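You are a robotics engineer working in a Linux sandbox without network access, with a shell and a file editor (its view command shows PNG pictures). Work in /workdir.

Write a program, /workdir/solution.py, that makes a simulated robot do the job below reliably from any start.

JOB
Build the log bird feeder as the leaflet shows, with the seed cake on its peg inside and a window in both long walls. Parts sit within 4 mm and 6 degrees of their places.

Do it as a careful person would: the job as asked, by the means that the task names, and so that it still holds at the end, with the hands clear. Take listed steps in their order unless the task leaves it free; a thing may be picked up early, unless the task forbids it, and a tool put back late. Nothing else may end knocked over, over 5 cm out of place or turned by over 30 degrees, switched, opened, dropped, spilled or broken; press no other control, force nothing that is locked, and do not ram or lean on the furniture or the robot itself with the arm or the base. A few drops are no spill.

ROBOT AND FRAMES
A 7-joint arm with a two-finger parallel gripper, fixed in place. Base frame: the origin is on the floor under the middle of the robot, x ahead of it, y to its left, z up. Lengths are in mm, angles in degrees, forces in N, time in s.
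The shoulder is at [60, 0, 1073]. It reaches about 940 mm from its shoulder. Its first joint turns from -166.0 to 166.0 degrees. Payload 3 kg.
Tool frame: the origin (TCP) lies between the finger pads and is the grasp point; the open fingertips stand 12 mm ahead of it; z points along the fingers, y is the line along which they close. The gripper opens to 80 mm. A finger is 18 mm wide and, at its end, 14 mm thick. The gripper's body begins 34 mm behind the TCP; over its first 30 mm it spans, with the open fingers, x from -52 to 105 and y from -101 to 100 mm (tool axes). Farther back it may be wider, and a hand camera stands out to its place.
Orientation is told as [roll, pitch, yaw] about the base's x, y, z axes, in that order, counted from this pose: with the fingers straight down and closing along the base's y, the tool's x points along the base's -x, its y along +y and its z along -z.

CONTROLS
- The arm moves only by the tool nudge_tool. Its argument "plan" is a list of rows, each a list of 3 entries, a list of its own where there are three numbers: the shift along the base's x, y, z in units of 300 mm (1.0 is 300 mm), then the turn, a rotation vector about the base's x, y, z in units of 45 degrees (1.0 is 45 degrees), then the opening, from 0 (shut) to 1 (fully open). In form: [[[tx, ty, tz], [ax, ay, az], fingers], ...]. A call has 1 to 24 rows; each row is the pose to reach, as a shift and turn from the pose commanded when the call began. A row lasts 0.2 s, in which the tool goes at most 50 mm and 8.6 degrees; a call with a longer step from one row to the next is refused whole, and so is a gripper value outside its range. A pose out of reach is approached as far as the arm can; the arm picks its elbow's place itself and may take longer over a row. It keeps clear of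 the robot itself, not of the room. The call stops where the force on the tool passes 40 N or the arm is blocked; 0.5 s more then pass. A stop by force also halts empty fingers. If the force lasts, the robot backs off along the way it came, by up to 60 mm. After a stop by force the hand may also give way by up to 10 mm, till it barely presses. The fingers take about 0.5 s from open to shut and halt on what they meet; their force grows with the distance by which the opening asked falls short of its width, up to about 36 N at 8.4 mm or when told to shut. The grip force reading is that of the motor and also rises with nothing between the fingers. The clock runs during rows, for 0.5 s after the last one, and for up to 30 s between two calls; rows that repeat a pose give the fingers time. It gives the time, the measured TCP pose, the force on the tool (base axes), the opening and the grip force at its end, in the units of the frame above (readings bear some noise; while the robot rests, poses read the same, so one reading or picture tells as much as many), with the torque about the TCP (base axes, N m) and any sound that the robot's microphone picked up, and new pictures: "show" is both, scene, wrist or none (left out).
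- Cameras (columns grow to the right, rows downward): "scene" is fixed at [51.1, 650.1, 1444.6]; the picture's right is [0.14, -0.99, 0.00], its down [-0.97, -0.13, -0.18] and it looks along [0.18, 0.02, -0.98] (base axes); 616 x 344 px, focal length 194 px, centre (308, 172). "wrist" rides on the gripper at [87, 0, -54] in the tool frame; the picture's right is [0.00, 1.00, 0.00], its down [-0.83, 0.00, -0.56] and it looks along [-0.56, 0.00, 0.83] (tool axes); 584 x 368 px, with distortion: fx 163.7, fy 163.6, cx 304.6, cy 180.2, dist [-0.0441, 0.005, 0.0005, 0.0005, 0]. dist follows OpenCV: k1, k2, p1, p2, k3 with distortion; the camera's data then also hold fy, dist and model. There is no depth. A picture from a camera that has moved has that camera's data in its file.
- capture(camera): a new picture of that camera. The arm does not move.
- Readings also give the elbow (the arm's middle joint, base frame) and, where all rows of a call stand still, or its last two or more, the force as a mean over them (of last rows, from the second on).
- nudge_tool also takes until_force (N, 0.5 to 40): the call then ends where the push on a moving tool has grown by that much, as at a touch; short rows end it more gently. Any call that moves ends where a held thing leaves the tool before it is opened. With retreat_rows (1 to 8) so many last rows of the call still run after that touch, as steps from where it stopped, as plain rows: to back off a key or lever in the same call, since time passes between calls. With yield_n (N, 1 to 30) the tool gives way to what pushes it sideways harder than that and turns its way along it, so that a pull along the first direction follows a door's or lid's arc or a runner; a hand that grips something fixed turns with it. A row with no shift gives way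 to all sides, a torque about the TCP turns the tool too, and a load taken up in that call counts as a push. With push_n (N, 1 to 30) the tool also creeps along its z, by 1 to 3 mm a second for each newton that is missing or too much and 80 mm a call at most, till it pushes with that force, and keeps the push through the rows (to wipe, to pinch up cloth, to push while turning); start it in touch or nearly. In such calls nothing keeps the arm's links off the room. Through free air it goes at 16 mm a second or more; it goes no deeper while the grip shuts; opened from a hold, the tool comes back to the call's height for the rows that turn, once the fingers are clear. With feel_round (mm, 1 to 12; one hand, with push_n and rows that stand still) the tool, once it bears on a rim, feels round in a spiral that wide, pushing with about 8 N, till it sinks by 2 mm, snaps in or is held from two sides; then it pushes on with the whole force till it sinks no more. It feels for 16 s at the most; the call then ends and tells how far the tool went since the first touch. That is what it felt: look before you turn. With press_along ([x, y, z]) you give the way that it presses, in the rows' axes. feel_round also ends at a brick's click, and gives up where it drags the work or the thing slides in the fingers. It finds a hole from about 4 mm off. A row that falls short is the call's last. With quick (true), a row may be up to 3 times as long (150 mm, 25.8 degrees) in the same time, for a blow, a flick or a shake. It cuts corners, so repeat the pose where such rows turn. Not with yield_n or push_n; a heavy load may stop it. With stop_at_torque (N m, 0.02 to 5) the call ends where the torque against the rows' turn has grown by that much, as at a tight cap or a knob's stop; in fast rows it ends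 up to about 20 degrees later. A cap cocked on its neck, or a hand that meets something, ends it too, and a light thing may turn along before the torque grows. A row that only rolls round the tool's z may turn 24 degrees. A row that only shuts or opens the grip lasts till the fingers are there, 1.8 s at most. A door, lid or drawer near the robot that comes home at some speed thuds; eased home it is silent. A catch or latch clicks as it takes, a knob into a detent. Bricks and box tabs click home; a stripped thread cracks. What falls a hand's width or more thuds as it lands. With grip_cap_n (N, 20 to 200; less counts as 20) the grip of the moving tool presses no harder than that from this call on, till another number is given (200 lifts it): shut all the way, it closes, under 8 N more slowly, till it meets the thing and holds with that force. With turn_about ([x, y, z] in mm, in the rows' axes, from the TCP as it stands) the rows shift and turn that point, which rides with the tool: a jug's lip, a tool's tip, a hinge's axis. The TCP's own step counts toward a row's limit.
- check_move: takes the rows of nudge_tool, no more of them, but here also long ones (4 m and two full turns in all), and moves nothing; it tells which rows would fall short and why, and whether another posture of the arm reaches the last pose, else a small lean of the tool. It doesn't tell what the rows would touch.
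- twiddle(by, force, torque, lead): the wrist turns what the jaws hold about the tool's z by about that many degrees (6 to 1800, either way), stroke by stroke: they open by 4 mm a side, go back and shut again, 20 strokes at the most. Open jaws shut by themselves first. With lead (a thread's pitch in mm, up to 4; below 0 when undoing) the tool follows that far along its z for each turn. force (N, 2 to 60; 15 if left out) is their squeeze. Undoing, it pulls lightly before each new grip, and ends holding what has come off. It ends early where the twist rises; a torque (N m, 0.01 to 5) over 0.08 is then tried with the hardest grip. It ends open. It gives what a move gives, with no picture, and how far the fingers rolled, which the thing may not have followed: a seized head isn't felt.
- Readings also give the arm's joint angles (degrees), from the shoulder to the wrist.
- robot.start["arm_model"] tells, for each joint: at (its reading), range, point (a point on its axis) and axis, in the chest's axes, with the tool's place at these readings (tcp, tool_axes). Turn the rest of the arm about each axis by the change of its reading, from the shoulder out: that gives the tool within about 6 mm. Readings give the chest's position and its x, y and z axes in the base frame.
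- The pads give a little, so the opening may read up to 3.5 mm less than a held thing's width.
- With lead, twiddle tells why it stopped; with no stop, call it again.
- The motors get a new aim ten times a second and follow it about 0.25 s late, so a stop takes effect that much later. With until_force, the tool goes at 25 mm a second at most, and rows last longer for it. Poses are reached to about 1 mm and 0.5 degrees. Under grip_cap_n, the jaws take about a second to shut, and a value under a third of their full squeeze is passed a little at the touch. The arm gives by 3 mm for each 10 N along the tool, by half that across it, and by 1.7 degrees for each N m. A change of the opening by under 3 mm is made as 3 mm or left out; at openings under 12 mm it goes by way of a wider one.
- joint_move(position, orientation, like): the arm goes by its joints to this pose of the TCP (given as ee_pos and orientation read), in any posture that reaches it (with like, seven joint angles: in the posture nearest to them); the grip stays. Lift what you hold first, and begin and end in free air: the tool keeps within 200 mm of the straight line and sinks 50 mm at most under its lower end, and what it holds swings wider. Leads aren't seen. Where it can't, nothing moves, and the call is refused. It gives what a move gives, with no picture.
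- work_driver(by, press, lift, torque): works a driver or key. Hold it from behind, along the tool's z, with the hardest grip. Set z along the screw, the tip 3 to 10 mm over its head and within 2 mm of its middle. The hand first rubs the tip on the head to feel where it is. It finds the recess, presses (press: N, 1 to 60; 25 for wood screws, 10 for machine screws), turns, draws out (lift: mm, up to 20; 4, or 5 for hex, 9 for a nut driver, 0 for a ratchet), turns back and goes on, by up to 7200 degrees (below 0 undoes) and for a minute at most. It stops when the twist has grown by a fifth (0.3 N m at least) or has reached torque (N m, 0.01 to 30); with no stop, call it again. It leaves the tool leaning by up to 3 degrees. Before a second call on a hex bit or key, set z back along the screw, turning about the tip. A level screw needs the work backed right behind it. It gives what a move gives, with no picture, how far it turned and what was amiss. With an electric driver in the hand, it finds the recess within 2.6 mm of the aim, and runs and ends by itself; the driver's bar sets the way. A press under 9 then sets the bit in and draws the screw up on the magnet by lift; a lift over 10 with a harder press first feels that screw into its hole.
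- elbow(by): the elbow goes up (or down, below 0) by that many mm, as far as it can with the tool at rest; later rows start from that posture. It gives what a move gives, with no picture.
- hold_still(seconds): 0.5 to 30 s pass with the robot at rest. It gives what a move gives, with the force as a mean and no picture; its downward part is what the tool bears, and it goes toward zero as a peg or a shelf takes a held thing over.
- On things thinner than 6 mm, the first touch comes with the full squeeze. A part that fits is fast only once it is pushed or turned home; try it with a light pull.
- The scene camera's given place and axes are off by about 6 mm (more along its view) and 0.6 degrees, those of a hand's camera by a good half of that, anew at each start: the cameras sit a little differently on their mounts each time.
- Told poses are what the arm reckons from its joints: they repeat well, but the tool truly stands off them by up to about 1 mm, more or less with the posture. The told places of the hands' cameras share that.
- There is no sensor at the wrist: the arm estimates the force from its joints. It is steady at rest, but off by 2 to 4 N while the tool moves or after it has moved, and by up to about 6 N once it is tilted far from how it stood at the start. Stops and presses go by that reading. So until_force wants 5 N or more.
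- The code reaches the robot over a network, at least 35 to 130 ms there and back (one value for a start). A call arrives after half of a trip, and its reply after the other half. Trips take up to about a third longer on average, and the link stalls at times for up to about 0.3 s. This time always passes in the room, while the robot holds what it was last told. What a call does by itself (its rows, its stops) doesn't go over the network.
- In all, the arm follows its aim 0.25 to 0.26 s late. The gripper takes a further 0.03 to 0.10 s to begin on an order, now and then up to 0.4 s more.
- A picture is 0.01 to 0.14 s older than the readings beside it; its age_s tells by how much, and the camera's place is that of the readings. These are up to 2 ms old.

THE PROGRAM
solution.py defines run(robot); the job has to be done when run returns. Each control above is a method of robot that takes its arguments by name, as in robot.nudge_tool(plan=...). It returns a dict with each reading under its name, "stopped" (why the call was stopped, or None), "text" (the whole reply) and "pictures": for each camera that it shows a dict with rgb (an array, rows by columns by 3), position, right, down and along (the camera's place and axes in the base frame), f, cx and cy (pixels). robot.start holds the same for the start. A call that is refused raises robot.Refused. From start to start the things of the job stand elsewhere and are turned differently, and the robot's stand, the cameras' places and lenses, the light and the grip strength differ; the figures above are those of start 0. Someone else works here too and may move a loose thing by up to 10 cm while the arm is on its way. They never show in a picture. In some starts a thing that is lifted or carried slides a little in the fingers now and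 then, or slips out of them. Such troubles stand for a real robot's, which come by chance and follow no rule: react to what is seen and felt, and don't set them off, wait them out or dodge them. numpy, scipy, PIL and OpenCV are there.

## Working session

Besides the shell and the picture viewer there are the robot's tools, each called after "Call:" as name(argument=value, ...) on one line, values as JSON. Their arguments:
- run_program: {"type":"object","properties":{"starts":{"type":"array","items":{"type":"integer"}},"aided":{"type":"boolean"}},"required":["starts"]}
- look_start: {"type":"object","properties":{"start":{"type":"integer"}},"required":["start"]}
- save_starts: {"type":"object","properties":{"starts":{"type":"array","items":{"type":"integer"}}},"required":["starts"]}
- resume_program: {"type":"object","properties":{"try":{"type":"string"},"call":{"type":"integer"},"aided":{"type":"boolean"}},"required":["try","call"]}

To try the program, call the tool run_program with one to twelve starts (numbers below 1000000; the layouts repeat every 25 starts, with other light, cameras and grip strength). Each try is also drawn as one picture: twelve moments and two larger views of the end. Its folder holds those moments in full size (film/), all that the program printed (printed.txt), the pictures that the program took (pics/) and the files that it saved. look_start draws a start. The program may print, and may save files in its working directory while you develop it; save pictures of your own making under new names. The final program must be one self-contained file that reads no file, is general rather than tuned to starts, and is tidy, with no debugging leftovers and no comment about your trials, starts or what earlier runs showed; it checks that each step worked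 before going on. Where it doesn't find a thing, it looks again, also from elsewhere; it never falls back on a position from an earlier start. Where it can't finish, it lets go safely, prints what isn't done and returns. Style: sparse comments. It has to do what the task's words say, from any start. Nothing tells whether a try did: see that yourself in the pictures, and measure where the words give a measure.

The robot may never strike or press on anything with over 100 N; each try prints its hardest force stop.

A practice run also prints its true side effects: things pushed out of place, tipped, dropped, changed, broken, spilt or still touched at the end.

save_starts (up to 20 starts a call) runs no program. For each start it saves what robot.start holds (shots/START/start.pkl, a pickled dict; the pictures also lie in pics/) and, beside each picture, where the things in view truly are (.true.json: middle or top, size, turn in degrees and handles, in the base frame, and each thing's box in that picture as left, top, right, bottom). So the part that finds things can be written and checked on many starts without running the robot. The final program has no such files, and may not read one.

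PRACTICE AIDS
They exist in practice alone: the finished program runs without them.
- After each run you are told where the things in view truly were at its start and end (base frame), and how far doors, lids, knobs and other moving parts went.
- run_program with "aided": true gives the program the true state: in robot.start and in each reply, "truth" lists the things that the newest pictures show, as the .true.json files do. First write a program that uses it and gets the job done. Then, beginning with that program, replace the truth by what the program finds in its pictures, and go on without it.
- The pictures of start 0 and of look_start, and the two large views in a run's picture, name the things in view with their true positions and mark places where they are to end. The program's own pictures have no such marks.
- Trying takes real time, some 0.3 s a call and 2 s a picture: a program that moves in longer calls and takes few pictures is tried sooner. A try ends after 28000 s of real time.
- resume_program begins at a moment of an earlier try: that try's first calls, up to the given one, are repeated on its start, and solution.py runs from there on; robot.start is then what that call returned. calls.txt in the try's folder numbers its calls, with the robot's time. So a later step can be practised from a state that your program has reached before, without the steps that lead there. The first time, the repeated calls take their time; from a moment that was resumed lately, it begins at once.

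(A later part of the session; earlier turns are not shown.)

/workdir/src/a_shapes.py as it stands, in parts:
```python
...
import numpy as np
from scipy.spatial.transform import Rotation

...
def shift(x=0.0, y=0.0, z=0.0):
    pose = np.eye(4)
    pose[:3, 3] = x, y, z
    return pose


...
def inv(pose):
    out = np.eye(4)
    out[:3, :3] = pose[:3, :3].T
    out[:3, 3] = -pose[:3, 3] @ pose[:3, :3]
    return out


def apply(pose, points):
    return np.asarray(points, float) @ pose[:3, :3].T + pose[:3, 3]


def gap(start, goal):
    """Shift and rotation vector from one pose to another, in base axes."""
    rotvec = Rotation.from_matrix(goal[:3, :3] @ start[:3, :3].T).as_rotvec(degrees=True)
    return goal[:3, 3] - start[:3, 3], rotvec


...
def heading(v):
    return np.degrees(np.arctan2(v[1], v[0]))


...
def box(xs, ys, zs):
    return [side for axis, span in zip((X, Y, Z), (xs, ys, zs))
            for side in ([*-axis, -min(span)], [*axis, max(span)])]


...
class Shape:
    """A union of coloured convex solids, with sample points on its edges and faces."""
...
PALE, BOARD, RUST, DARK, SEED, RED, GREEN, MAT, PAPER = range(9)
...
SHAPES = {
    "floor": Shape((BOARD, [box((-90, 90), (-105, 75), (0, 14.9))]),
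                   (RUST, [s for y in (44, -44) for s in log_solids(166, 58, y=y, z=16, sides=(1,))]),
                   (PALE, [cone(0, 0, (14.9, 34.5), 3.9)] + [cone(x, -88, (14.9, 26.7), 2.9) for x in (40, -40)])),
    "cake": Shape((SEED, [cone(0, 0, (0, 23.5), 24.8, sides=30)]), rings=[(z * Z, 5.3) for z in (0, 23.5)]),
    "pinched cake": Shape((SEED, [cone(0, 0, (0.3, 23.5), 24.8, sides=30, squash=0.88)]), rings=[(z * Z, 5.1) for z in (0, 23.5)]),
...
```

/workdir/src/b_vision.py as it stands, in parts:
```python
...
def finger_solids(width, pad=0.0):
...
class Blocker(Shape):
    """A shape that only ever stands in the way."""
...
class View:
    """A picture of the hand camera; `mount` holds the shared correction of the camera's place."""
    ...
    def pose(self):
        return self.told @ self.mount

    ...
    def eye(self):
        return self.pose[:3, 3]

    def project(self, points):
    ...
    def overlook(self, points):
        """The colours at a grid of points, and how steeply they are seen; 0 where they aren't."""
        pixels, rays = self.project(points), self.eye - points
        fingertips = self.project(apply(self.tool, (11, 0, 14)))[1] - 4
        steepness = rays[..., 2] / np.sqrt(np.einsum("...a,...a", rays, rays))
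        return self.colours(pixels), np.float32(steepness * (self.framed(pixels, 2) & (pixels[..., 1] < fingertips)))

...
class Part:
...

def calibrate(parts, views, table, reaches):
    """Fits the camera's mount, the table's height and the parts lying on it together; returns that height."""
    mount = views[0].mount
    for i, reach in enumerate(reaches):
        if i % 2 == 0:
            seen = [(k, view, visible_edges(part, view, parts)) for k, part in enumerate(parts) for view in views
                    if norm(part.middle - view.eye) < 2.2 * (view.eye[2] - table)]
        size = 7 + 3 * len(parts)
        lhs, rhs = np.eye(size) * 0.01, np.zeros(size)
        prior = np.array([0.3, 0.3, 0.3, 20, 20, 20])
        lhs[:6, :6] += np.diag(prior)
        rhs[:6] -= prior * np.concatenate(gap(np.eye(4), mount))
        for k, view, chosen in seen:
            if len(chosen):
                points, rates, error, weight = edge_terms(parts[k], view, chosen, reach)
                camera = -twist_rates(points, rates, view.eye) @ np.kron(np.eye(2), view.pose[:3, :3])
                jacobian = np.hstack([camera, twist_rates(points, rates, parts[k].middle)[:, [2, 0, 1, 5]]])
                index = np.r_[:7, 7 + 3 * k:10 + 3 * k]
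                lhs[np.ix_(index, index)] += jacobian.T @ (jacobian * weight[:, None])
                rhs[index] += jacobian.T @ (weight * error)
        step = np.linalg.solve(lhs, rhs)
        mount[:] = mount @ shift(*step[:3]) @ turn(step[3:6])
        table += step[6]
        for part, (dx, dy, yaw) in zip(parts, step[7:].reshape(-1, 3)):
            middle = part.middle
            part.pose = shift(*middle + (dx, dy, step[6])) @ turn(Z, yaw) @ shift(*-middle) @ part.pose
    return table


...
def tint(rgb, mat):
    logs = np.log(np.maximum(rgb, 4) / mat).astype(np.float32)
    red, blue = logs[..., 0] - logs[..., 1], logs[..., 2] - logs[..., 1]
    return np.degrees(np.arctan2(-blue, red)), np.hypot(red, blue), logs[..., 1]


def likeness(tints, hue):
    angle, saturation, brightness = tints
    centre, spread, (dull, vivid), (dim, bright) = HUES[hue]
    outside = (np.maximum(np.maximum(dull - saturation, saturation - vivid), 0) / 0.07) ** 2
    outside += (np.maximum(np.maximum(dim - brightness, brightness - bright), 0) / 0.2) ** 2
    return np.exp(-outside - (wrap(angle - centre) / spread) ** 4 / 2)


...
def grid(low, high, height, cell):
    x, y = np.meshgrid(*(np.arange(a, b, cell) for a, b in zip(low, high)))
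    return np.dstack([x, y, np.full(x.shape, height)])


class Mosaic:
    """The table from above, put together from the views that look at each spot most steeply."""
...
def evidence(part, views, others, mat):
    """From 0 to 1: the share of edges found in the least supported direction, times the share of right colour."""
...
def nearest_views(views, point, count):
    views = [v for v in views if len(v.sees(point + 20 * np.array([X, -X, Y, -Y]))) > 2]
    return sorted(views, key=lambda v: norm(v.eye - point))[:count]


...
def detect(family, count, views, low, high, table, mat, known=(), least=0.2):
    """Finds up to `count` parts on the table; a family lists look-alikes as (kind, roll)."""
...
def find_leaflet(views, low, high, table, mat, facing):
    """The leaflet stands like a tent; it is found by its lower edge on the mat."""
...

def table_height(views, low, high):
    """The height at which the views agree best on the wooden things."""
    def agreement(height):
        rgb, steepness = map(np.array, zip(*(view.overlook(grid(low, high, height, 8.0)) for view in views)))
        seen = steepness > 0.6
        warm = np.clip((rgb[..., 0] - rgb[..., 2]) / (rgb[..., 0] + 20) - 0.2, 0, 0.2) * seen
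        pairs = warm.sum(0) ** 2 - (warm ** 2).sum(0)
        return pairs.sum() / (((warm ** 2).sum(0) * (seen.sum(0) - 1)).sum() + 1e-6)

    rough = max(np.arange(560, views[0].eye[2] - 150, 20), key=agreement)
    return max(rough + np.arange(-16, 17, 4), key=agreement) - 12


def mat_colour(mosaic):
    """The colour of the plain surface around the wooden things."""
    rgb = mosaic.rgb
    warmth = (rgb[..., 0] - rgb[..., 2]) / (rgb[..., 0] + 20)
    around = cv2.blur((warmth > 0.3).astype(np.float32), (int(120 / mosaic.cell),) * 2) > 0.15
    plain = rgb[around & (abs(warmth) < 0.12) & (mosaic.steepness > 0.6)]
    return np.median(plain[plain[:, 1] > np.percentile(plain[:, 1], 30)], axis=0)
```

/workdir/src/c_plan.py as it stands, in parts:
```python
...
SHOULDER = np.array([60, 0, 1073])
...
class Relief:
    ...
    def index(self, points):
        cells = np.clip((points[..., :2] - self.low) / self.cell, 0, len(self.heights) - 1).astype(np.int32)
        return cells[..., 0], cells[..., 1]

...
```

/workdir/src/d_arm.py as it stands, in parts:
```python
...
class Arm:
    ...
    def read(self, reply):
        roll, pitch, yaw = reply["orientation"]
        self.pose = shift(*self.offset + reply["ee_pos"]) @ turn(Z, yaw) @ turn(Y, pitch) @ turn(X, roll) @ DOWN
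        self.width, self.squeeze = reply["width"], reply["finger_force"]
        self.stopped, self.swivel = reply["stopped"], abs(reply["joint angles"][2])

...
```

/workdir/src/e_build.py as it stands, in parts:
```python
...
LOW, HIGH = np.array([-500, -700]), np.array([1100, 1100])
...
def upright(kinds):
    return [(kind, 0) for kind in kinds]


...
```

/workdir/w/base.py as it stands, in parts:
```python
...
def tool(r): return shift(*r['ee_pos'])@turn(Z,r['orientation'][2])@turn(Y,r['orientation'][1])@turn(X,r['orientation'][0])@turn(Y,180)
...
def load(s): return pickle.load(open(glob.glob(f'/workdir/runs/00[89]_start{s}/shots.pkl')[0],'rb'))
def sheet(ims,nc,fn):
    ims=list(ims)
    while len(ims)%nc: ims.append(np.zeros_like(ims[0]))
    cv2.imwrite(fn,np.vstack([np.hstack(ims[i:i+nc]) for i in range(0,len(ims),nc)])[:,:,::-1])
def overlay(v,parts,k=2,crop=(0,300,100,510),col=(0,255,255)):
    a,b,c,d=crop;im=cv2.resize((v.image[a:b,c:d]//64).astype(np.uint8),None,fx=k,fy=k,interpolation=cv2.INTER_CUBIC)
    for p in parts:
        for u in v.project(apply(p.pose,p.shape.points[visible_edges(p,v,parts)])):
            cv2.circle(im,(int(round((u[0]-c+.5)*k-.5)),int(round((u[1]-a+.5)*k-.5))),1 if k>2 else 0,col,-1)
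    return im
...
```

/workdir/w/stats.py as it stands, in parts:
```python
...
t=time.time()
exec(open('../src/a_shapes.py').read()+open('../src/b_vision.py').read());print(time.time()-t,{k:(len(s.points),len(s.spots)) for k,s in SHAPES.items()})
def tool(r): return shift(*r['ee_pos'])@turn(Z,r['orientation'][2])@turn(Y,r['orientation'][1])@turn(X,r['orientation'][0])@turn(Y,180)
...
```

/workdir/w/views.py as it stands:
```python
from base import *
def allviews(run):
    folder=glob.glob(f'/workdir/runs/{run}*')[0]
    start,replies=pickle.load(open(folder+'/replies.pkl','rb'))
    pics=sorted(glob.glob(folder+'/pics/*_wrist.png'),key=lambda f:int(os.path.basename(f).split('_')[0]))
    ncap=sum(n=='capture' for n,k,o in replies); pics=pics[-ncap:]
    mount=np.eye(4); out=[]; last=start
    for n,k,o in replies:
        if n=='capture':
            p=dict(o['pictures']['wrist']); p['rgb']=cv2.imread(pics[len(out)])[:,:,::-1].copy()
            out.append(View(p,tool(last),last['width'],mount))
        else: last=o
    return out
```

```bash
cd /workdir; cat > w/c2.py <<'EOF'
from views import *
import sys
rng=np.random.default_rng(0)
def A(g,far,close,t):
    return calibrate([g],close+nearest_views(far,g.middle,3),t,(8, 6, 5, 4, 3, 2, 2, 1.5, 1.5))
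def B(g,far,close,t):
    t=calibrate([g],far,t,(6,5,4,3,2,2))
    return calibrate([g],close+nearest_views(far,g.middle,3),t,(8, 6, 5, 4, 3, 2, 2, 1.5, 1.5))
def C(g,far,close,t):
    t=calibrate([g],far,t,(6,5,4,3,2,2))
    return calibrate([g],close+far,t,(12,12,10,10,8, 6, 5, 4, 3, 2, 2, 1.5, 1.5))
for run in sys.argv[1:]:
    V=allviews(run)[:18]; a=V[:6]
    t=table_height(a,LOW,HIGH); mat=mat_colour(Mosaic(a,LOW,HIGH,t,6.0))
    far,close=V[:13],V[13:18]; print(run,t)
    for name,F in (('A',A),('B',B),('C',C)):
        out=[];t0=time.time()
        for dz in (732,736,744,748):
            V[0].mount[:]=np.eye(4)
            g=detect(upright(["floor"]), 1, a, LOW, HIGH, dz, mat, least=0.1)[0]
            z=F(g,far,close,dz); out.append('%.1f %s %.2f'%(z,V[0].mount[:3,3].round(1),evidence(g,close,[],mat)))
        print(' ',name,' | '.join(out),'%.1fs'%((time.time()-t0)/4))
EOF
cd w; (OMP_NUM_THREADS=1 python3 c2.py 024_start113 024_start101 024_start107 024_start111 > o1.txt & OMP_NUM_THREADS=1 python3 c2.py 024_start102 024_start103 024_start108 024_start110 024_start112 > o2.txt; wait); cat o1.txt o2.txt
```

```text
024_start113 732.0
  A 729.0 [0.8 2.1 2. ] 0.37 | 736.8 [ 1.4  7.  -2.1] 0.15 | 742.1 [ 1.7 -0.  -3.4] 0.08 | 748.0 [-0.5 -0.4 -0.5] 0.05 5.2s
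  B 740.5 [-1.5  4.5 -9.7] 0.75 | 731.6 [ 2.   1.2 -1.4] 0.32 | 740.4 [ 0.  -8.2  1.3] 0.08 | 747.2 [-0.4 -8.6 -2.9] 0.06 5.6s
  C 740.6 [-1.2  4.4 -9.9] 0.75 | 740.6 [-1.2  4.4 -9.9] 0.74 | 740.2 [ 0.3 -9.7  1.1] 0.08 | 750.9 [ 4.7 -1.2 -7.2] 0.07 6.5s
024_start101 736.0
  A 740.6 [-0.6  0.  -1.4] 0.60 | 740.5 [ 0.4 -1.8 -2.2] 0.76 | 740.5 [ 0.4 -1.8 -2.2] 0.76 | 739.7 [ 0.6 -2.  -1.1] 0.66 4.9s
  B 740.5 [ 0.4 -1.8 -2.2] 0.76 | 740.6 [ 0.4 -1.8 -2.2] 0.76 | 740.5 [ 0.4 -1.8 -2.2] 0.76 | 740.5 [ 1.9 -0.9 -1.7] 0.57 5.2s
  C 740.6 [ 0.7 -1.9 -2.2] 0.76 | 740.6 [ 0.7 -1.9 -2.2] 0.76 | 740.6 [ 0.7 -1.9 -2.2] 0.76 | 740.6 [ 0.7 -1.9 -2.2] 0.76 6.0s
024_start107 744.0
  A 740.7 [-1.6 -0.3  2.8] 0.34 | 737.8 [-2.1 -2.4  6.6] 0.45 | 739.7 [-1.5 -2.5  4.1] 0.46 | 741.3 [-0.2 -1.6  2.8] 0.35 4.9s
  B 739.3 [ 0.2 -5.   2. ] 0.32 | 739.7 [-2.9 -1.6  4.7] 0.52 | 740.4 [-5.   0.1  4.8] 0.73 | 740.4 [-5.   0.1  4.8] 0.73 4.0s
  C 740.6 [-1.3 -2.5  3.6] 0.47 | 740.4 [-4.9  0.   4.8] 0.73 | 740.4 [-4.9  0.   4.8] 0.73 | 740.4 [-4.9  0.   4.8] 0.73 5.8s
024_start111 740.0
  A 741.3 [-2.1 -1.6  0.8] 0.65 | 740.5 [-2.4 -1.9  1.7] 0.72 | 740.4 [-2.4 -1.9  1.7] 0.72 | 740.4 [-2.4 -1.9  1.7] 0.72 4.7s
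  B 740.4 [-2.4 -1.9  1.7] 0.72 | 740.4 [-2.4 -1.9  1.7] 0.72 | 740.4 [-2.4 -1.9  1.7] 0.72 | 740.4 [-2.4 -1.9  1.7] 0.72 5.2s
  C 740.5 [-2.4 -1.7  1.5] 0.71 | 740.5 [-2.4 -1.7  1.4] 0.71 | 740.5 [-2.3 -1.7  1.4] 0.71 | 740.5 [-2.4 -1.7  1.4] 0.71 6.1s
024_start102 732.0
  A 740.0 [-1.4  2.5 -3.6] 0.70 | 740.0 [-1.4  2.5 -3.6] 0.70 | 739.9 [-1.2  2.5 -3.3] 0.68 | 745.0 [ 1.   5.6 -0.1] 0.18 5.1s
  B 740.0 [-1.4  2.5 -3.6] 0.70 | 740.0 [-1.4  2.5 -3.6] 0.70 | 740.0 [-1.4  2.5 -3.6] 0.70 | 739.9 [-1.   0.3 -4.6] 0.55 5.4s
  C 740.0 [-1.3  2.5 -3.5] 0.70 | 740.0 [-1.3  2.5 -3.5] 0.70 | 740.0 [-1.3  2.5 -3.5] 0.70 | 740.0 [-1.3  2.5 -3.5] 0.70 6.3s
024_start103 736.0
  A 740.3 [-3.   1.8 -4.1] 0.70 | 740.2 [-3.   1.8 -4.1] 0.70 | 740.3 [-3.1  1.9 -4. ] 0.69 | 743.6 [ 0.4  3.3 -1.9] 0.21 4.9s
  B 740.2 [-3.   1.8 -4.1] 0.70 | 740.2 [-3.   1.8 -4.1] 0.70 | 740.2 [-3.   1.8 -4.1] 0.70 | 740.2 [-3.   1.8 -4.1] 0.70 5.3s
  C 740.3 [-3.2  1.5 -3.8] 0.67 | 740.3 [-3.2  1.5 -3.8] 0.67 | 740.3 [-3.2  1.5 -3.8] 0.67 | 740.3 [-3.2  1.5 -3.8] 0.67 6.0s
024_start108 740.0
  A 740.6 [-0.4 -1.2  2.9] 0.74 | 740.7 [-0.5 -1.2  2.9] 0.74 | 740.7 [-0.5 -1.2  2.9] 0.74 | 740.7 [-0.5 -1.2  2.9] 0.74 5.1s
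  B 740.6 [-0.5 -1.2  2.9] 0.74 | 740.7 [-0.5 -1.2  2.9] 0.74 | 740.7 [-0.5 -1.2  2.9] 0.74 | 740.7 [-0.5 -1.2  2.9] 0.74 4.3s
  C 740.7 [-0.3 -1.1  2.9] 0.74 | 740.7 [-0.3 -1.1  2.9] 0.74 | 740.7 [-0.3 -1.1  2.9] 0.74 | 740.7 [-0.3 -1.1  2.9] 0.74 5.9s
024_start110 736.0
  A 739.5 [ 0.4 -0.4 -1.1] 0.66 | 739.5 [ 0.4 -0.4 -1.1] 0.66 | 741.1 [ 0.5  1.5 -2.2] 0.34 | 744.3 [-0.3  1.5 -1.6] 0.15 4.7s
  B 739.6 [ 0.4 -0.4 -1.1] 0.66 | 739.5 [ 0.4 -0.4 -1.1] 0.66 | 739.5 [ 0.4 -0.4 -1.1] 0.66 | 739.5 [ 0.4 -0.5 -1.1] 0.65 5.1s
  C 739.6 [ 0.2 -0.4 -1.3] 0.66 | 739.6 [ 0.2 -0.4 -1.3] 0.66 | 739.6 [ 0.2 -0.4 -1.3] 0.66 | 739.6 [ 0.2 -0.4 -1.3] 0.66 6.0s
024_start112 740.0
  A 740.4 [-1.5  1.8 -2.3] 0.75 | 740.4 [-1.5  1.8 -2.3] 0.75 | 740.2 [-1.4  1.8 -2.2] 0.75 | 738.1 [-0.3 -1.   4.1] 0.18 5.1s
  B 740.4 [-1.5  1.8 -2.3] 0.75 | 740.4 [-1.5  1.8 -2.3] 0.75 | 740.4 [-1.5  1.8 -2.3] 0.75 | 740.7 [ 0.1 -0.4 -3.8] 0.57 5.3s
  C 740.4 [-1.1  1.8 -2.2] 0.74 | 740.4 [-1.1  1.8 -2.2] 0.74 | 740.4 [-1.1  1.8 -2.2] 0.74 | 740.4 [-1.1  1.8 -2.2] 0.74 6.4s
```

```bash
cd /workdir/w; cat > c3.py <<'EOF'
from views import *
ims=[]
for run,m in (('024_start113',(-1.3,4.4,-9.8)),('024_start107',(-5,0.1,4.8))):
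    V=allviews(run)[:18]
    v=V[13]; 
    SHAPES['hand']=Shape((0,finger_solids(80)))
    v.mount[:3,3]=m
    v.hand=Blocker([box((0,1),(0,1),(-200,-199))],(0,0,-200),(1,1,-199))
    ims.append(overlay(v,[Part('hand',v.tool)],3,(180,368,140,470)))
sheet(ims,1,'a.png')
EOF
OMP_NUM_THREADS=1 python3 c3.py
```

```text
(no output)
```

View /workdir/w/a.png

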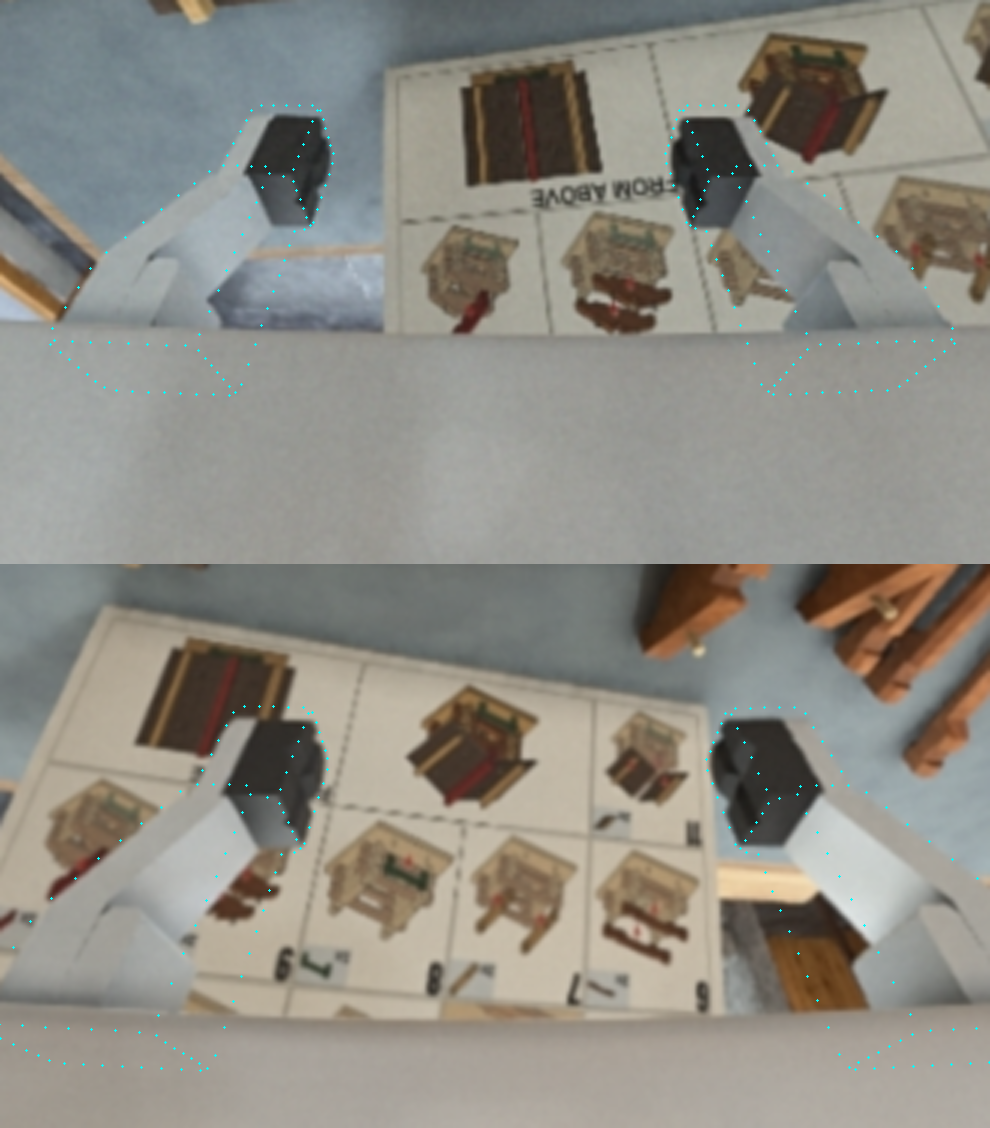

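```bash
cd /workdir/w; cat > c4.py <<'EOF'
from views import *
from scipy.optimize import least_squares
M={'024_start113':(-1.3,4.4,-9.8),'024_start107':(-5,0.1,4.8),'024_start101':(.5,-1.8,-2.2),'024_start111':(-2.4,-1.8,1.6),'024_start102':(-1.4,2.5,-3.6),'024_start103':(-3.1,1.7,-4),'024_start108':(-.4,-1.2,2.9),'024_start110':(.3,-.4,-1.2),'024_start112':(-1.3,1.8,-2.2)}
PADS=np.array([(3,45.5,4),(3,-45.5,4)])
def spots(views):
    view=views[0]
    light=np.mean([v.image[...,1] for v in views],axis=0)
    out=[]
    for x,y in view.project(apply(view.tool,PADS)).astype(int):
        w=light[y-35:y+35,x-45:x+45]
        rows,cols=np.nonzero(w<0.6*w.min()+0.4*np.median(w))
        out.append((x-45+cols.mean(),y-35+rows.mean()))
    return np.array(out),light,len(rows)
D=[];ims=[]
for run,m in M.items():
    V=allviews(run)[:6]; s,l,n=spots(V); D.append((V[0],s,m)); print(run,s.ravel(),n); ims.append(np.repeat(l[190:300,190:420,None]/64,3,2).astype(np.uint8))
sheet(ims,3,'a.png')
def res(p):
    r=[]
    for v,s,m in D:
        v.mount[:3,3]=m; r.append(v.project(apply(v.tool,[(p[0],p[1],p[2]),(p[0],-p[1],p[2])]))-s)
    return np.ravel(r)
o=least_squares(res,[3,45,4]); print(o.x,o.fun.reshape(-1,4))
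P=np.array([o.x,o.x*(1,-1,1)])
for v,s,m in D:
    def f(t):
        v.mount[:3,3]=t; return (v.project(apply(v.tool,P))-s).ravel()
    print(m,least_squares(f,np.zeros(3)).x-m)
EOF
OMP_NUM_THREADS=1 python3 c4.py
```

```text
024_start113 [377.26 234.22 235.37 234.42] 614
024_start107 [394.54 248.42 229.16 247.11] 576
024_start101 [379.3  246.39 228.03 248.37] 711
024_start111 [386.91 251.01 228.15 250.23] 625
024_start102 [380.56 239.83 230.97 240.77] 666
024_start103 [383.16 242.75 234.44 242.17] 670
024_start108 [384.92 251.15 224.11 249.48] 660
024_start110 [379.77 244.91 227.87 245.04] 591
024_start112 [382.22 243.14 231.07 242.75] 696
[-7.39 50.29  8.53] [[ 0.29  0.21 -0.28  0.21]
 [-1.21  0.84  1.69  2.03]
 [ 0.92  0.74  0.25 -1.25]
 [ 0.09 -1.16  1.32  0.03]
 [ 1.4   0.5   0.65 -0.4 ]
 [ 0.81 -1.51 -0.22 -0.82]
 [-0.05 -1.14  1.26  0.47]
 [ 1.49  1.38 -0.17  1.08]
 [ 0.39 -0.91 -0.71 -0.48]]
(-1.3, 4.4, -9.8) [ 0.   -0.   -0.47]
(-5, 0.1, 4.8) [0.23 1.62 1.75]
(0.5, -1.8, -2.2) [ 0.39 -0.36 -0.47]
(-2.4, -1.8, 1.6) [ 0.48 -0.01  0.83]
(-1.4, 2.5, -3.6) [ 0.69 -0.17 -0.55]
(-3.1, 1.7, -4) [ 0.18 -1.07 -0.74]
(-0.4, -1.2, 2.9) [0.4  0.15 0.85]
(0.3, -0.4, -1.2) [ 0.44  0.34 -1.2 ]
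(-1.3, 1.8, -2.2) [-0.12 -0.76 -0.78]
```

View /workdir/w/a.png

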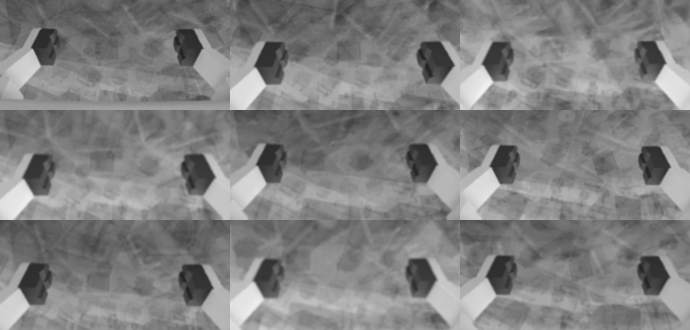

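```bash
cd /workdir; python3 - <<'EOF'
import re
s=open('src/a_shapes.py').read()
s=s.replace("from scipy.spatial.transform import Rotation","from scipy.optimize import least_squares\nfrom scipy.spatial.transform import Rotation")
open('src/a_shapes.py','w').write(s)
s=open('src/b_vision.py').read()
s=s.replace('''def calibrate(parts, views, table, reaches):''','''def locate_camera(views):
    """A first guess of the camera's place on its mount, from where the dark pads of the open fingers show."""
    view, spots = views[0], []
    pads, brightest = apply(view.tool, PADS), np.max([v.image[..., 1] for v in views], axis=0)
    for x, y in view.project(pads).astype(int):
        window = brightest[y - 40:y + 40, x - 50:x + 50]
        _, _, stats, centres = cv2.connectedComponentsWithStats(np.uint8(window < 0.7 * window.min() + 0.3 * np.median(window)))
        spots.append(centres[1 + stats[1:, cv2.CC_STAT_AREA].argmax()] + (x - 50, y - 40))

    def misfit(place):
        view.mount[:3, 3] = place
        return (view.project(pads) - spots).ravel()

    misfit(least_squares(misfit, np.zeros(3)).x)


def calibrate(parts, views, table, reaches):''')
s=s.replace('''TONES =''','''PADS = np.array([(2, 45.5, 2.5), (2, -45.5, 2.5)])
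TONES =''',1)
open('src/b_vision.py','w').write(s)
EOF
cd w; cat > c4.py <<'EOF'
from views import *
M={'024_start113':(-1.3,4.4,-9.8),'024_start107':(-5,0.1,4.8),'024_start101':(.5,-1.8,-2.2),'024_start111':(-2.4,-1.8,1.6),'024_start102':(-1.4,2.5,-3.6),'024_start103':(-3.1,1.7,-4),'024_start108':(-.4,-1.2,2.9),'024_start110':(.3,-.4,-1.2),'024_start112':(-1.3,1.8,-2.2)}
E=[]
for run,m in M.items():
    V=allviews(run)[:6]; locate_camera(V); E.append(V[0].mount[:3,3]-m); print(run,m,E[-1])
e=np.mean(E,0); print(e,np.std(E,0), 'tool axes', inv(V[0].tool)[:3,:3]@V[0].told[:3,:3]@e)
V=allviews('024_start106'); locate_camera(V[:6]); print(V[0].mount[:3,3])
t=table_height(V[:6],LOW,HIGH); mat=mat_colour(Mosaic(V[:6],LOW,HIGH,t,6.0)); print(t,mat)
m=Mosaic(V,LOW,HIGH,t+5); ti=tint(m.rgb,mat)
im=np.hstack([m.rgb,np.dstack([likeness(ti,PAPER),likeness(ti,MAT),ti[1]*0])*255]).astype(np.uint8)
cv2.imwrite('a.png',im[::-1,:,::-1])
EOF
OMP_NUM_THREADS=1 python3 c4.py
```

```text
024_start113 (-1.3, 4.4, -9.8) [0.12 0.99 3.59]
024_start107 (-5, 0.1, 4.8) [0.04 3.44 4.15]
024_start101 (0.5, -1.8, -2.2) [-0.34  1.84  2.62]
024_start111 (-2.4, -1.8, 1.6) [1.03 1.69 2.71]
024_start102 (-1.4, 2.5, -3.6) [0.58 0.71 0.91]
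024_start103 (-3.1, 1.7, -4) [0.48 0.99 1.45]
024_start108 (-0.4, -1.2, 2.9) [0.19 1.5  1.5 ]
024_start110 (0.3, -0.4, -1.2) [-0.17  2.23  1.39]
024_start112 (-1.3, 1.8, -2.2) [-0.29  0.44  0.6 ]
[0.18 1.54 2.1 ] [0.42 0.86 1.16] tool axes [-2.45  0.18  0.87]
[ 0.48  0.8  -3.79]
736.0 [103.7  106.53 105.27]
```

View /workdir/w/a.png

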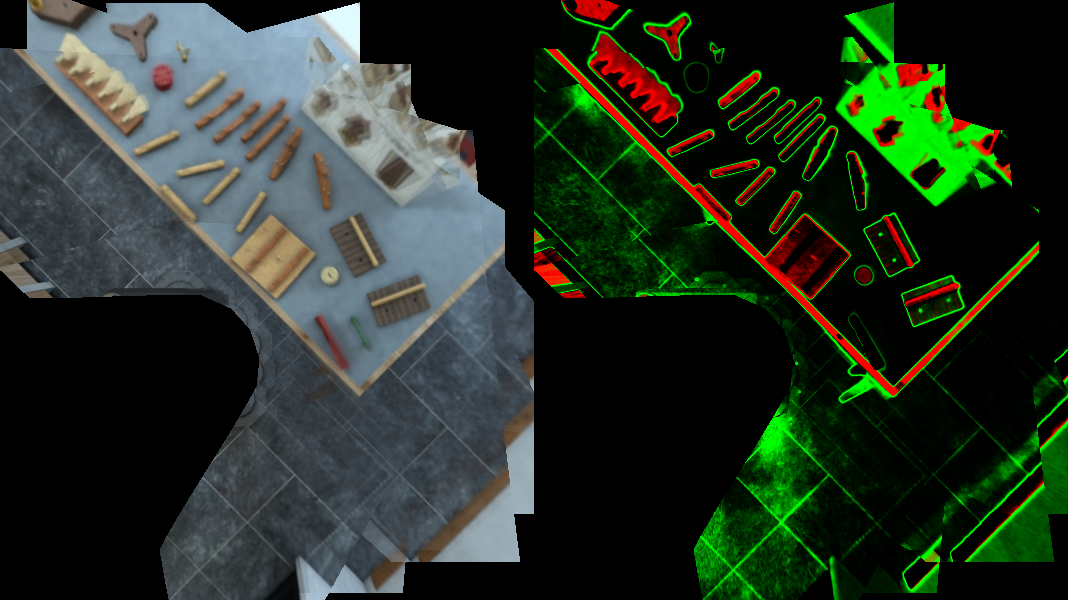

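```bash
cd /workdir/w; cat >> views.py <<'EOF'
def oldviews(s):
    start,shots=load(s); mount=np.eye(4)
    return [View(p,tool(r),r['width'],mount) for r,p in shots]
EOF
cat > c5.py <<'EOF'
from views import *
sets=[(s,oldviews(s)) for s in range(25) if s!=4]+[(s,allviews(f'024_start{s}')[:6]) for s in (101,102,103,106,107,108,110,111,112,113)]
for s,V in sets:
    locate_camera(V)
    white=np.median([v.image[-20:-2,250:350]/64 for v in V],axis=(0,1,2))
    t=table_height(V,LOW,HIGH); m=Mosaic(V,LOW,HIGH,t,6.0); old=mat_colour(m)
    rgb=m.rgb/white*white[1]; w=(rgb[...,0]-rgb[...,2])/(rgb[...,0]+20)
    around = cv2.blur((w > 0.3).astype(np.float32), (20,) * 2) > 0.15
    plain=m.rgb[around&(w<0.1)&(m.steepness>0.6)]; plain=plain[plain[:,1]>np.percentile(plain[:,1],30)]; new=np.median(plain,0)
    print(s,len(V),V[0].mount[:3,3].round(1),t,'white',white.round(),np.log(white/white[1])[[0,2]],'old',old.round(),'new',new.round(),np.log(new/white*white[1]/new[1])[[0,2]],'%.2f'%(new[1]/white[1]))
EOF
OMP_NUM_THREADS=1 python3 c5.py
```

```text
0 17 [-3.8 -0.2 -1.8] 736.0 white [182. 173. 166.] [ 0.05 -0.04] old [127. 130. 128.] new [123. 125. 122.] [-0.07  0.02] 0.72
1 17 [0.6 3.  4.6] 736.0 white [172. 166. 157.] [ 0.03 -0.05] old [120. 126. 124.] new [115. 120. 117.] [-0.08  0.03] 0.72
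2 17 [0.6 3.7 3.6] 736.0 white [176. 168. 158.] [ 0.05 -0.06] old [119. 123. 119.] new [118. 121. 117.] [-0.07  0.03] 0.72
3 17 [-1.   2.7  5. ] 736.0 white [185. 179. 170.] [ 0.03 -0.05] old [135. 141. 141.] new [132. 137. 136.] [-0.07  0.04] 0.76
5 17 [-0.6 -1.9 -8.8] 740.0 white [182. 180. 175.] [ 0.01 -0.03] old [121. 128. 131.] new [120. 127. 129.] [-0.07  0.05] 0.71
6 17 [1.1 2.2 2.5] 736.0 white [186. 177. 173.] [ 0.05 -0.03] old [130. 134. 135.] new [126. 130. 130.] [-0.07  0.03] 0.73
7 17 [2.8 4.4 6.6] 732.0 white [152. 145. 136.] [ 0.04 -0.06] old [101. 104. 102.] new [ 99. 102.  99.] [-0.07  0.04] 0.70
8 17 [-0.1  2.   3.8] 736.0 white [167. 171. 168.] [-0.03 -0.02] old [106. 114. 116.] new [114. 125. 128.] [-0.06  0.04] 0.73
9 17 [-3.6  2.8 -2.9] 736.0 white [151. 151. 146.] [ 0.   -0.03] old [107. 114. 114.] new [107. 112. 113.] [-0.05  0.04] 0.74
10 17 [ 0.5 -1.2  2.1] 736.0 white [169. 167. 156.] [ 0.01 -0.06] old [114. 121. 119.] new [110. 116. 114.] [-0.06  0.05] 0.70
11 17 [ 0.6 -0.2  7.5] 736.0 white [187. 177. 169.] [ 0.05 -0.05] old [131. 135. 135.] new [127. 128. 128.] [-0.06  0.04] 0.72
12 17 [-0.3  2.1 -7.9] 740.0 white [171. 164. 151.] [ 0.05 -0.08] old [125. 130. 128.] new [120. 123. 120.] [-0.07  0.06] 0.75
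13 17 [2.1 2.9 6.7] 736.0 white [191. 188. 181.] [ 0.02 -0.04] old [124. 131. 131.] new [122. 128. 127.] [-0.06  0.04] 0.68
14 17 [-1.7  1.7 -0.1] 736.0 white [191. 187. 181.] [ 0.02 -0.03] old [132. 136. 136.] new [133. 137. 137.] [-0.05  0.03] 0.73
15 17 [1.3 4.2 4.9] 736.0 white [172. 161. 148.] [ 0.06 -0.08] old [110. 111. 108.] new [114. 113. 110.] [-0.06  0.06] 0.70
16 17 [2.6 3.1 9.3] 736.0 white [160. 157. 148.] [ 0.02 -0.05] old [117. 123. 123.] new [114. 119. 118.] [-0.07  0.05] 0.76
17 17 [-2.8  2.3  2. ] 740.0 white [166. 158. 145.] [ 0.05 -0.09] old [120. 124. 121.] new [120. 122. 119.] [-0.07  0.06] 0.77
18 17 [-5.   4.2 12. ] 736.0 white [156. 152. 144.] [ 0.02 -0.05] old [113. 119. 118.] new [112. 118. 117.] [-0.07  0.05] 0.77
19 17 [-2.2  5.4 -3.3] 736.0 white [169. 161. 154.] [ 0.05 -0.04] old [119. 122. 119.] new [117. 119. 116.] [-0.06  0.02] 0.74
20 17 [-0.1  1.6 -5. ] 740.0 white [158. 155. 149.] [ 0.02 -0.04] old [117. 124. 123.] new [114. 121. 119.] [-0.07  0.02] 0.78
21 17 [-2.6  2.7 -3.6] 736.0 white [155. 147. 136.] [ 0.05 -0.08] old [119. 121. 117.] new [115. 116. 111.] [-0.06  0.04] 0.78
22 17 [0.4 2.2 2.6] 740.0 white [180. 169. 154.] [ 0.06 -0.09] old [125. 127. 124.] new [117. 118. 114.] [-0.07  0.06] 0.70
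23 17 [1.5 3.4 0.9] 740.0 white [170. 177. 170.] [-0.04 -0.04] old [118. 130. 126.] new [118. 130. 127.] [-0.06  0.01] 0.74
24 17 [1.3 3.3 0.7] 740.0 white [178. 172. 166.] [ 0.04 -0.03] old [122. 126. 129.] new [118. 121. 123.] [-0.06  0.05] 0.70
101 6 [0.2 0.  0.4] 736.0 white [193. 191. 183.] [ 0.01 -0.04] old [133. 141. 141.] new [129. 137. 136.] [-0.07  0.04] 0.72
102 6 [-0.8  3.2 -2.7] 736.0 white [168. 163. 154.] [ 0.03 -0.06] old [115. 121. 117.] new [115. 121. 116.] [-0.07  0.02] 0.74
103 6 [-2.6  2.7 -2.5] 736.0 white [193. 184. 167.] [ 0.05 -0.1 ] old [123. 127. 119.] new [121. 123. 115.] [-0.07  0.02] 0.67
106 6 [ 0.5  0.8 -3.8] 736.0 white [161. 178. 187.] [-0.1   0.05] old [104. 107. 105.] new [108. 126. 137.] [-0.06  0.03] 0.71
107 6 [-5.   3.5  9. ] 732.0 white [184. 180. 173.] [ 0.02 -0.04] old [121. 127. 124.] new [121. 126. 123.] [-0.06  0.02] 0.70
108 6 [-0.2  0.3  4.4] 736.0 white [177. 175. 170.] [ 0.01 -0.03] old [118. 124. 124.] new [117. 122. 122.] [-0.05  0.03] 0.70
110 6 [0.1 1.8 0.2] 736.0 white [194. 188. 179.] [ 0.03 -0.05] old [127. 133. 130.] new [127. 132. 129.] [-0.07  0.03] 0.70
111 6 [-1.4 -0.1  4.3] 732.0 white [187. 186. 183.] [ 0.   -0.02] old [125. 133. 136.] new [125. 132. 136.] [-0.06  0.04] 0.71
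112 6 [-1.6  2.2 -1.6] 740.0 white [168. 166. 160.] [ 0.01 -0.04] old [118. 126. 126.] new [116. 123. 123.] [-0.07  0.04] 0.74
113 6 [-1.2  5.4 -6.2] 736.0 white [158. 162. 161.] [-0.02 -0.01] old [100. 107. 110.] new [107. 116. 119.] [-0.07  0.03] 0.72
```

```bash
cd /workdir; python3 - <<'EOF'
s=open('src/b_vision.py').read()
s=s.replace("PADS = np.array([(2, 45.5, 2.5), (2, -45.5, 2.5)])","PADS = np.array([(4.4, 45.5, 1.6), (4.4, -45.5, 1.6)])")
a=s.index("def table_height(")
s=s[:a]+'''def warmth(rgb, mat):
    red, _, blue = np.moveaxis(rgb / mat, -1, 0)
    return (red - blue) / (red + 0.16)


def table_height(views, low, high, mat):
    """The height at which the views agree best on the wooden things."""
    def agreement(height):
        rgb, steepness = map(np.array, zip(*(view.overlook(grid(low, high, height, 8.0)) for view in views)))
        seen = steepness > 0.6
        warm = np.clip(warmth(rgb, mat) - 0.23, 0, 0.2) * seen
        pairs = warm.sum(0) ** 2 - (warm ** 2).sum(0)
        return pairs.sum() / (((warm ** 2).sum(0) * (seen.sum(0) - 1)).sum() + 1e-6)

    rough = max(np.arange(560, views[0].eye[2] - 150, 20), key=agreement)
    return max(rough + np.arange(-16, 17, 2), key=agreement) - 10


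def find_table(views, low, high):
    """The table's height and the colour of its grey mat; the hand's white body shows the light's colour."""
    grey = np.median([view.image[-8:, 250:350] for view in views], axis=(0, 1, 2)) / 64 * (0.68, 0.73, 0.76)
    table = table_height(views, low, high, grey)
    mosaic = Mosaic(views, low, high, table, 6.0)
    around = cv2.blur(np.float32(warmth(mosaic.rgb, grey) > 0.33), (20, 20)) > 0.15
    plain = np.vstack([mosaic.rgb[around & (tint(mosaic.rgb, grey)[1] < 0.1) & (mosaic.steepness > 0.6)], grey])
    return table, np.median(plain[plain[:, 1] >= np.percentile(plain[:, 1], 35)], axis=0)
'''
open('src/b_vision.py','w').write(s)
EOF
cd w; cat > c6.py <<'EOF'
from views import *
import sys
for run in sys.argv[1:]:
    V=allviews(run)[:18]; a=V[:6]; locate_camera(a); m0=V[0].mount.copy()
    t,mat=find_table(a,LOW,HIGH)
    far,close=V[:13],V[13:18]; print(run,t,mat,m0[:3,3])
    g=detect(upright(["floor"]), 1, a, LOW, HIGH, t, mat, least=0.1)[0]
    lf=find_leaflet(far,LOW,HIGH,t,mat,heading(g.middle-SHOULDER)); print(' floor %.2f'%g.score,'leaflet',lf and lf.pose[:3,3])
    if not close: continue
    out=[]
    for dz in (-5,0,5):
        V[0].mount[:]=m0
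        g=detect(upright(["floor"]), 1, a, LOW, HIGH, t+dz, mat, least=0.1)[0]
        z=calibrate([g],far,t+dz,(6,5,4,3,2,2))
        z=calibrate([g],close+nearest_views(far,g.middle,3),z,(8, 6, 5, 4, 3, 2, 2, 1.5, 1.5))
        out.append('%.1f %s %.2f'%(z,V[0].mount[:3,3].round(1),evidence(g,close,[],mat)))
    print('  ',' | '.join(out))
EOF
(OMP_NUM_THREADS=1 python3 c6.py 024_start113 024_start101 024_start107 024_start111 024_start106 > o1.txt 2>&1 & OMP_NUM_THREADS=1 python3 c6.py 024_start102 024_start103 024_start108 024_start110 024_start112 > o2.txt 2>&1; wait); cat o1.txt o2.txt
```

```text
024_start113 742.0 [108.31 118.91 122.97] [-1.19  3.91 -8.27]
 floor 0.40 leaflet [560.24 568.61 742.  ]
   740.5 [-1.5  4.5 -9.7] 0.75 | 737.6 [-0.9  3.9 -6.8] 0.50 | 731.4 [ 2.1  1.  -1.2] 0.32
024_start101 740.0 [138.06 148.55 149.05] [ 0.16 -1.41 -1.67]
 floor 0.56 leaflet [806.73 -37.47 740.  ]
   740.6 [ 0.4 -1.8 -2.2] 0.76 | 740.6 [ 0.4 -1.8 -2.2] 0.76 | 740.6 [ 0.4 -1.8 -2.2] 0.76
024_start107 736.0 [123.43 129.29 126.85] [-4.96  2.07  6.88]
 floor 0.34 leaflet [534.02 599.12 736.  ]
   740.4 [-5.   0.1  4.8] 0.73 | 740.4 [-5.   0.1  4.8] 0.73 | 740.4 [-5.   0.1  4.8] 0.73
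024_start111 740.0 [128.94 137.69 142.19] [-1.37 -1.58  2.21]
 floor 0.59 leaflet [578.88 572.24 740.  ]
   740.4 [-2.4 -1.9  1.7] 0.71 | 740.4 [-2.4 -1.9  1.7] 0.72 | 740.4 [-2.4 -1.9  1.7] 0.71
024_start106 740.0 [111.18 131.16 142.67] [ 0.48 -0.68 -5.87]
 floor 0.71 leaflet [548.54 621.14 740.  ]
024_start102 740.0 [117.21 123.17 118.73] [-0.83  1.75 -4.77]
 floor 0.63 leaflet [617.5  513.71 740.  ]
   740.0 [-1.4  2.5 -3.6] 0.70 | 740.0 [-1.4  2.5 -3.6] 0.70 | 740.0 [-1.4  2.5 -3.6] 0.70
024_start103 742.0 [124.46 128.6  120.94] [-2.61  1.23 -4.62]
 floor 0.55 leaflet [676.8  396.01 742.  ]
   740.2 [-3.   1.8 -4.1] 0.70 | 740.2 [-3.   1.8 -4.1] 0.70 | 740.2 [-3.   1.8 -4.1] 0.70
024_start108 740.0 [120.85 127.47 128.33] [-0.21 -1.16  2.3 ]
 floor 0.48 leaflet [627.74 596.55 740.  ]
   740.7 [-0.5 -1.2  2.9] 0.74 | 740.7 [-0.5 -1.2  2.9] 0.74 | 740.7 [-0.5 -1.2  2.9] 0.74
024_start110 740.0 [129.41 135.87 133.56] [-0.21  1.07 -1.24]
 floor 0.53 leaflet [604.4  448.74 740.  ]
   739.5 [ 0.4 -0.4 -1.1] 0.66 | 739.6 [ 0.4 -0.4 -1.1] 0.66 | 739.5 [ 0.4 -0.4 -1.1] 0.66
024_start112 746.0 [120.82 128.97 129.97] [-1.58  0.76 -3.69]
 floor 0.54 leaflet [693.   325.07 746.  ]
   740.4 [-1.5  1.8 -2.3] 0.75 | 740.4 [-1.5  1.8 -2.3] 0.75 | 740.3 [ 1.7  0.5 -2.8] 0.46
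```

```bash
cd /workdir; python3 - <<'EOF'
s=open('src/b_vision.py').read()
s=s.replace('''def calibrate(parts, views, table, reaches):''','''def calibrate(parts, views, table, reaches, stiffness=0.3):''')
s=s.replace('''    mount = views[0].mount
    for i, reach in enumerate(reaches):
        if i % 2 == 0:''','''    mount, place = views[0].mount, shift(*views[0].mount[:3, 3])
    prior = np.repeat([stiffness, 20 + 10 * stiffness], 3)
    for i, reach in enumerate(reaches):
        if i % 2 == 0:''')
s=s.replace('''        prior = np.array([0.3, 0.3, 0.3, 20, 20, 20])
''','')
s=s.replace("rhs[:6] -= prior * np.concatenate(gap(np.eye(4), mount))","rhs[:6] -= prior * np.concatenate(gap(place, mount))")
open('src/b_vision.py','w').write(s)
EOF
cd w; cat > c6.py <<'EOF'
from views import *
import sys
for run in sys.argv[1:]:
    V=allviews(run)[:18]; a=V[:6]; locate_camera(a); m0=V[0].mount.copy()
    t,mat=find_table(a,LOW,HIGH)
    far,close=V[:13],V[13:18]; print(run,t,mat,m0[:3,3])
    out=[]
    for dz in (-6,-3,0,3,6):
        V[0].mount[:]=m0
        g=detect(upright(["floor"]), 1, a, LOW, HIGH, t+dz, mat, least=0.1)[0]; p0=g.pose
        vs=close+nearest_views(far,g.middle,3)
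        z=calibrate([g],vs,t+dz,(10,10,8,6,5,4),200)
        z=calibrate([g],vs,z,(5, 4, 3, 2, 2, 1.5, 1.5))
        print('  ',dz,'%.1f %s %.2f'%(z,V[0].mount[:3,3].round(1),evidence(g,close,[],mat)),np.concatenate(gap(g.pose,p0)))
EOF
(OMP_NUM_THREADS=1 python3 c6.py 024_start113 024_start101 024_start107 024_start111 > o1.txt 2>&1 & OMP_NUM_THREADS=1 python3 c6.py 024_start102 024_start103 024_start108 024_start110 024_start112 > o2.txt 2>&1; wait); cat o1.txt o2.txt
```

```text
024_start113 742.0 [108.31 118.91 122.97] [-1.19  3.91 -8.27]
   -6 740.6 [-1.6  4.6 -9.9] 0.75 [-3.62 -3.55 -4.6  -0.   -0.   -0.16]
   -3 740.6 [-1.6  4.6 -9.9] 0.75 [-5.32 -4.61 -1.6   0.   -0.   -0.15]
   0 740.4 [-1.5  4.5 -9.8] 0.74 [-6.4  -6.38  1.6   0.    0.   -0.11]
   3 738.9 [-2.6  5.9 -6.7] 0.14 [-2.65 -1.74  6.09  0.   -0.    0.28]
   6 747.7 [ -0.5   7.1 -11.2] 0.12 [ 0.93  1.99  0.34  0.    0.   -0.11]
024_start101 740.0 [138.06 148.55 149.05] [ 0.16 -1.41 -1.67]
   -6 740.6 [ 0.4 -1.8 -2.2] 0.76 [ 1.94 -0.25 -6.56  0.   -0.    0.28]
   -3 740.6 [ 0.4 -1.8 -2.2] 0.76 [-2.08 -0.79 -3.55 -0.   -0.    0.23]
   0 740.6 [ 0.4 -1.8 -2.2] 0.76 [-0.96 -0.95 -0.55 -0.    0.    0.2 ]
   3 740.6 [ 0.4 -1.8 -2.2] 0.76 [-3.59 -1.    2.45  0.   -0.    0.24]
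   6 740.6 [ 0.4 -1.8 -2.2] 0.76 [-5.74 -0.71  5.44  0.    0.    0.41]
024_start107 736.0 [123.43 129.29 126.85] [-4.96  2.07  6.88]
   -6 740.4 [-5.   0.1  4.8] 0.73 [  1.79   1.28 -10.39   0.    -0.     0.15]
   -3 740.4 [-5.   0.1  4.8] 0.73 [ 0.18 -0.25 -7.39  0.    0.    0.1 ]
   0 740.4 [-5.   0.1  4.8] 0.73 [-0.75 -1.97 -4.39  0.   -0.    0.17]
   3 740.4 [-5.   0.1  4.8] 0.73 [-2.01 -3.19 -1.38  0.   -0.    0.1 ]
   6 740.4 [-5.   0.1  4.8] 0.73 [-2.62 -4.07  1.62  0.   -0.    0.18]
024_start111 740.0 [128.94 137.69 142.19] [-1.37 -1.58  2.21]
   -6 740.4 [-2.4 -1.9  1.7] 0.72 [ 2.85  0.66 -6.4   0.   -0.   -0.14]
   -3 740.4 [-2.4 -1.9  1.7] 0.71 [ 2.69  0.63 -3.4   0.   -0.   -0.26]
   0 740.4 [-2.4 -1.9  1.7] 0.72 [ 0.87 -0.81 -0.41 -0.    0.   -0.28]
   3 740.4 [-2.4 -1.9  1.7] 0.71 [-0.49 -2.27  2.6   0.    0.   -0.2 ]
   6 740.4 [-2.4 -1.9  1.7] 0.72 [-1.91 -3.66  5.6   0.    0.    0.37]
024_start102 740.0 [117.21 123.17 118.73] [-0.83  1.75 -4.77]
   -6 740.0 [-1.4  2.5 -3.6] 0.70 [-0.11 -0.99 -6.03  0.   -0.   -0.03]
   -3 740.0 [-1.4  2.5 -3.6] 0.70 [-0.44 -0.   -3.03  0.   -0.   -0.07]
   0 740.0 [-1.4  2.5 -3.6] 0.70 [-0.34 -1.6  -0.03  0.   -0.    0.07]
   3 740.0 [-1.4  2.5 -3.6] 0.70 [-0.5  -2.44  2.97  0.    0.   -0.02]
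   6 740.0 [-1.4  2.5 -3.6] 0.70 [-1.13 -3.59  5.97  0.    0.    0.01]
024_start103 742.0 [124.46 128.6  120.94] [-2.61  1.23 -4.62]
   -6 740.3 [-3.   1.8 -4.1] 0.70 [ 2.45  0.83 -4.28  0.    0.    0.03]
   -3 740.3 [-3.   1.8 -4.1] 0.70 [ 0.73  1.18 -1.28  0.    0.   -0.29]
   0 740.3 [-3.   1.8 -4.1] 0.70 [-0.85  1.35  1.72 -0.    0.   -0.17]
   3 740.3 [-3.   1.8 -4.1] 0.70 [-2.29  0.81  4.72 -0.    0.   -0.08]
   6 740.3 [-3.   1.8 -4.1] 0.70 [-4.32  0.37  7.72 -0.   -0.    0.18]
024_start108 740.0 [120.85 127.47 128.33] [-0.21 -1.16  2.3 ]
   -6 740.6 [-0.5 -1.2  2.9] 0.74 [ 2.57  1.6  -6.64  0.   -0.   -0.77]
   -3 740.6 [-0.5 -1.2  2.9] 0.74 [ 1.4   0.55 -3.64  0.   -0.   -0.74]
   0 740.6 [-0.5 -1.2  2.9] 0.74 [-0.44  0.45 -0.64 -0.    0.   -0.68]
   3 740.6 [-0.5 -1.2  2.9] 0.74 [-1.05 -0.53  2.36 -0.    0.   -0.59]
   6 740.6 [-0.5 -1.2  2.9] 0.74 [-2.44 -2.05  5.36  0.   -0.   -0.64]
024_start110 740.0 [129.41 135.87 133.56] [-0.21  1.07 -1.24]
   -6 739.6 [ 0.4 -0.4 -1.1] 0.66 [ 1.06  0.18 -5.56  0.   -0.    0.21]
   -3 739.6 [ 0.4 -0.4 -1.1] 0.66 [ 0.78 -0.27 -2.56 -0.   -0.    0.13]
   0 739.6 [ 0.4 -0.4 -1.1] 0.66 [ 0.11 -1.73  0.43  0.    0.    0.08]
   3 739.6 [ 0.4 -0.4 -1.1] 0.66 [-1.08 -3.61  3.44  0.   -0.    0.01]
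   6 739.6 [ 0.4 -0.4 -1.1] 0.66 [-2.86 -5.31  6.44 -0.    0.   -0.17]
024_start112 746.0 [120.82 128.97 129.97] [-1.58  0.76 -3.69]
   -6 740.4 [-1.5  1.8 -2.3] 0.75 [-1.18 -0.54 -0.43 -0.    0.   -0.23]
   -3 740.4 [-1.5  1.8 -2.3] 0.75 [-2.89 -1.45  2.57 -0.   -0.   -0.23]
   0 740.4 [-1.5  1.8 -2.3] 0.75 [-4.46 -2.4   5.57 -0.    0.   -0.25]
   3 740.4 [-1.5  1.8 -2.3] 0.75 [-7.99 -2.66  8.57 -0.    0.   -0.32]
   6 740.1 [-0.1 -0.3 -3.1] 0.56 [-9.25 -4.61 11.86  0.   -0.   -0.53]
```

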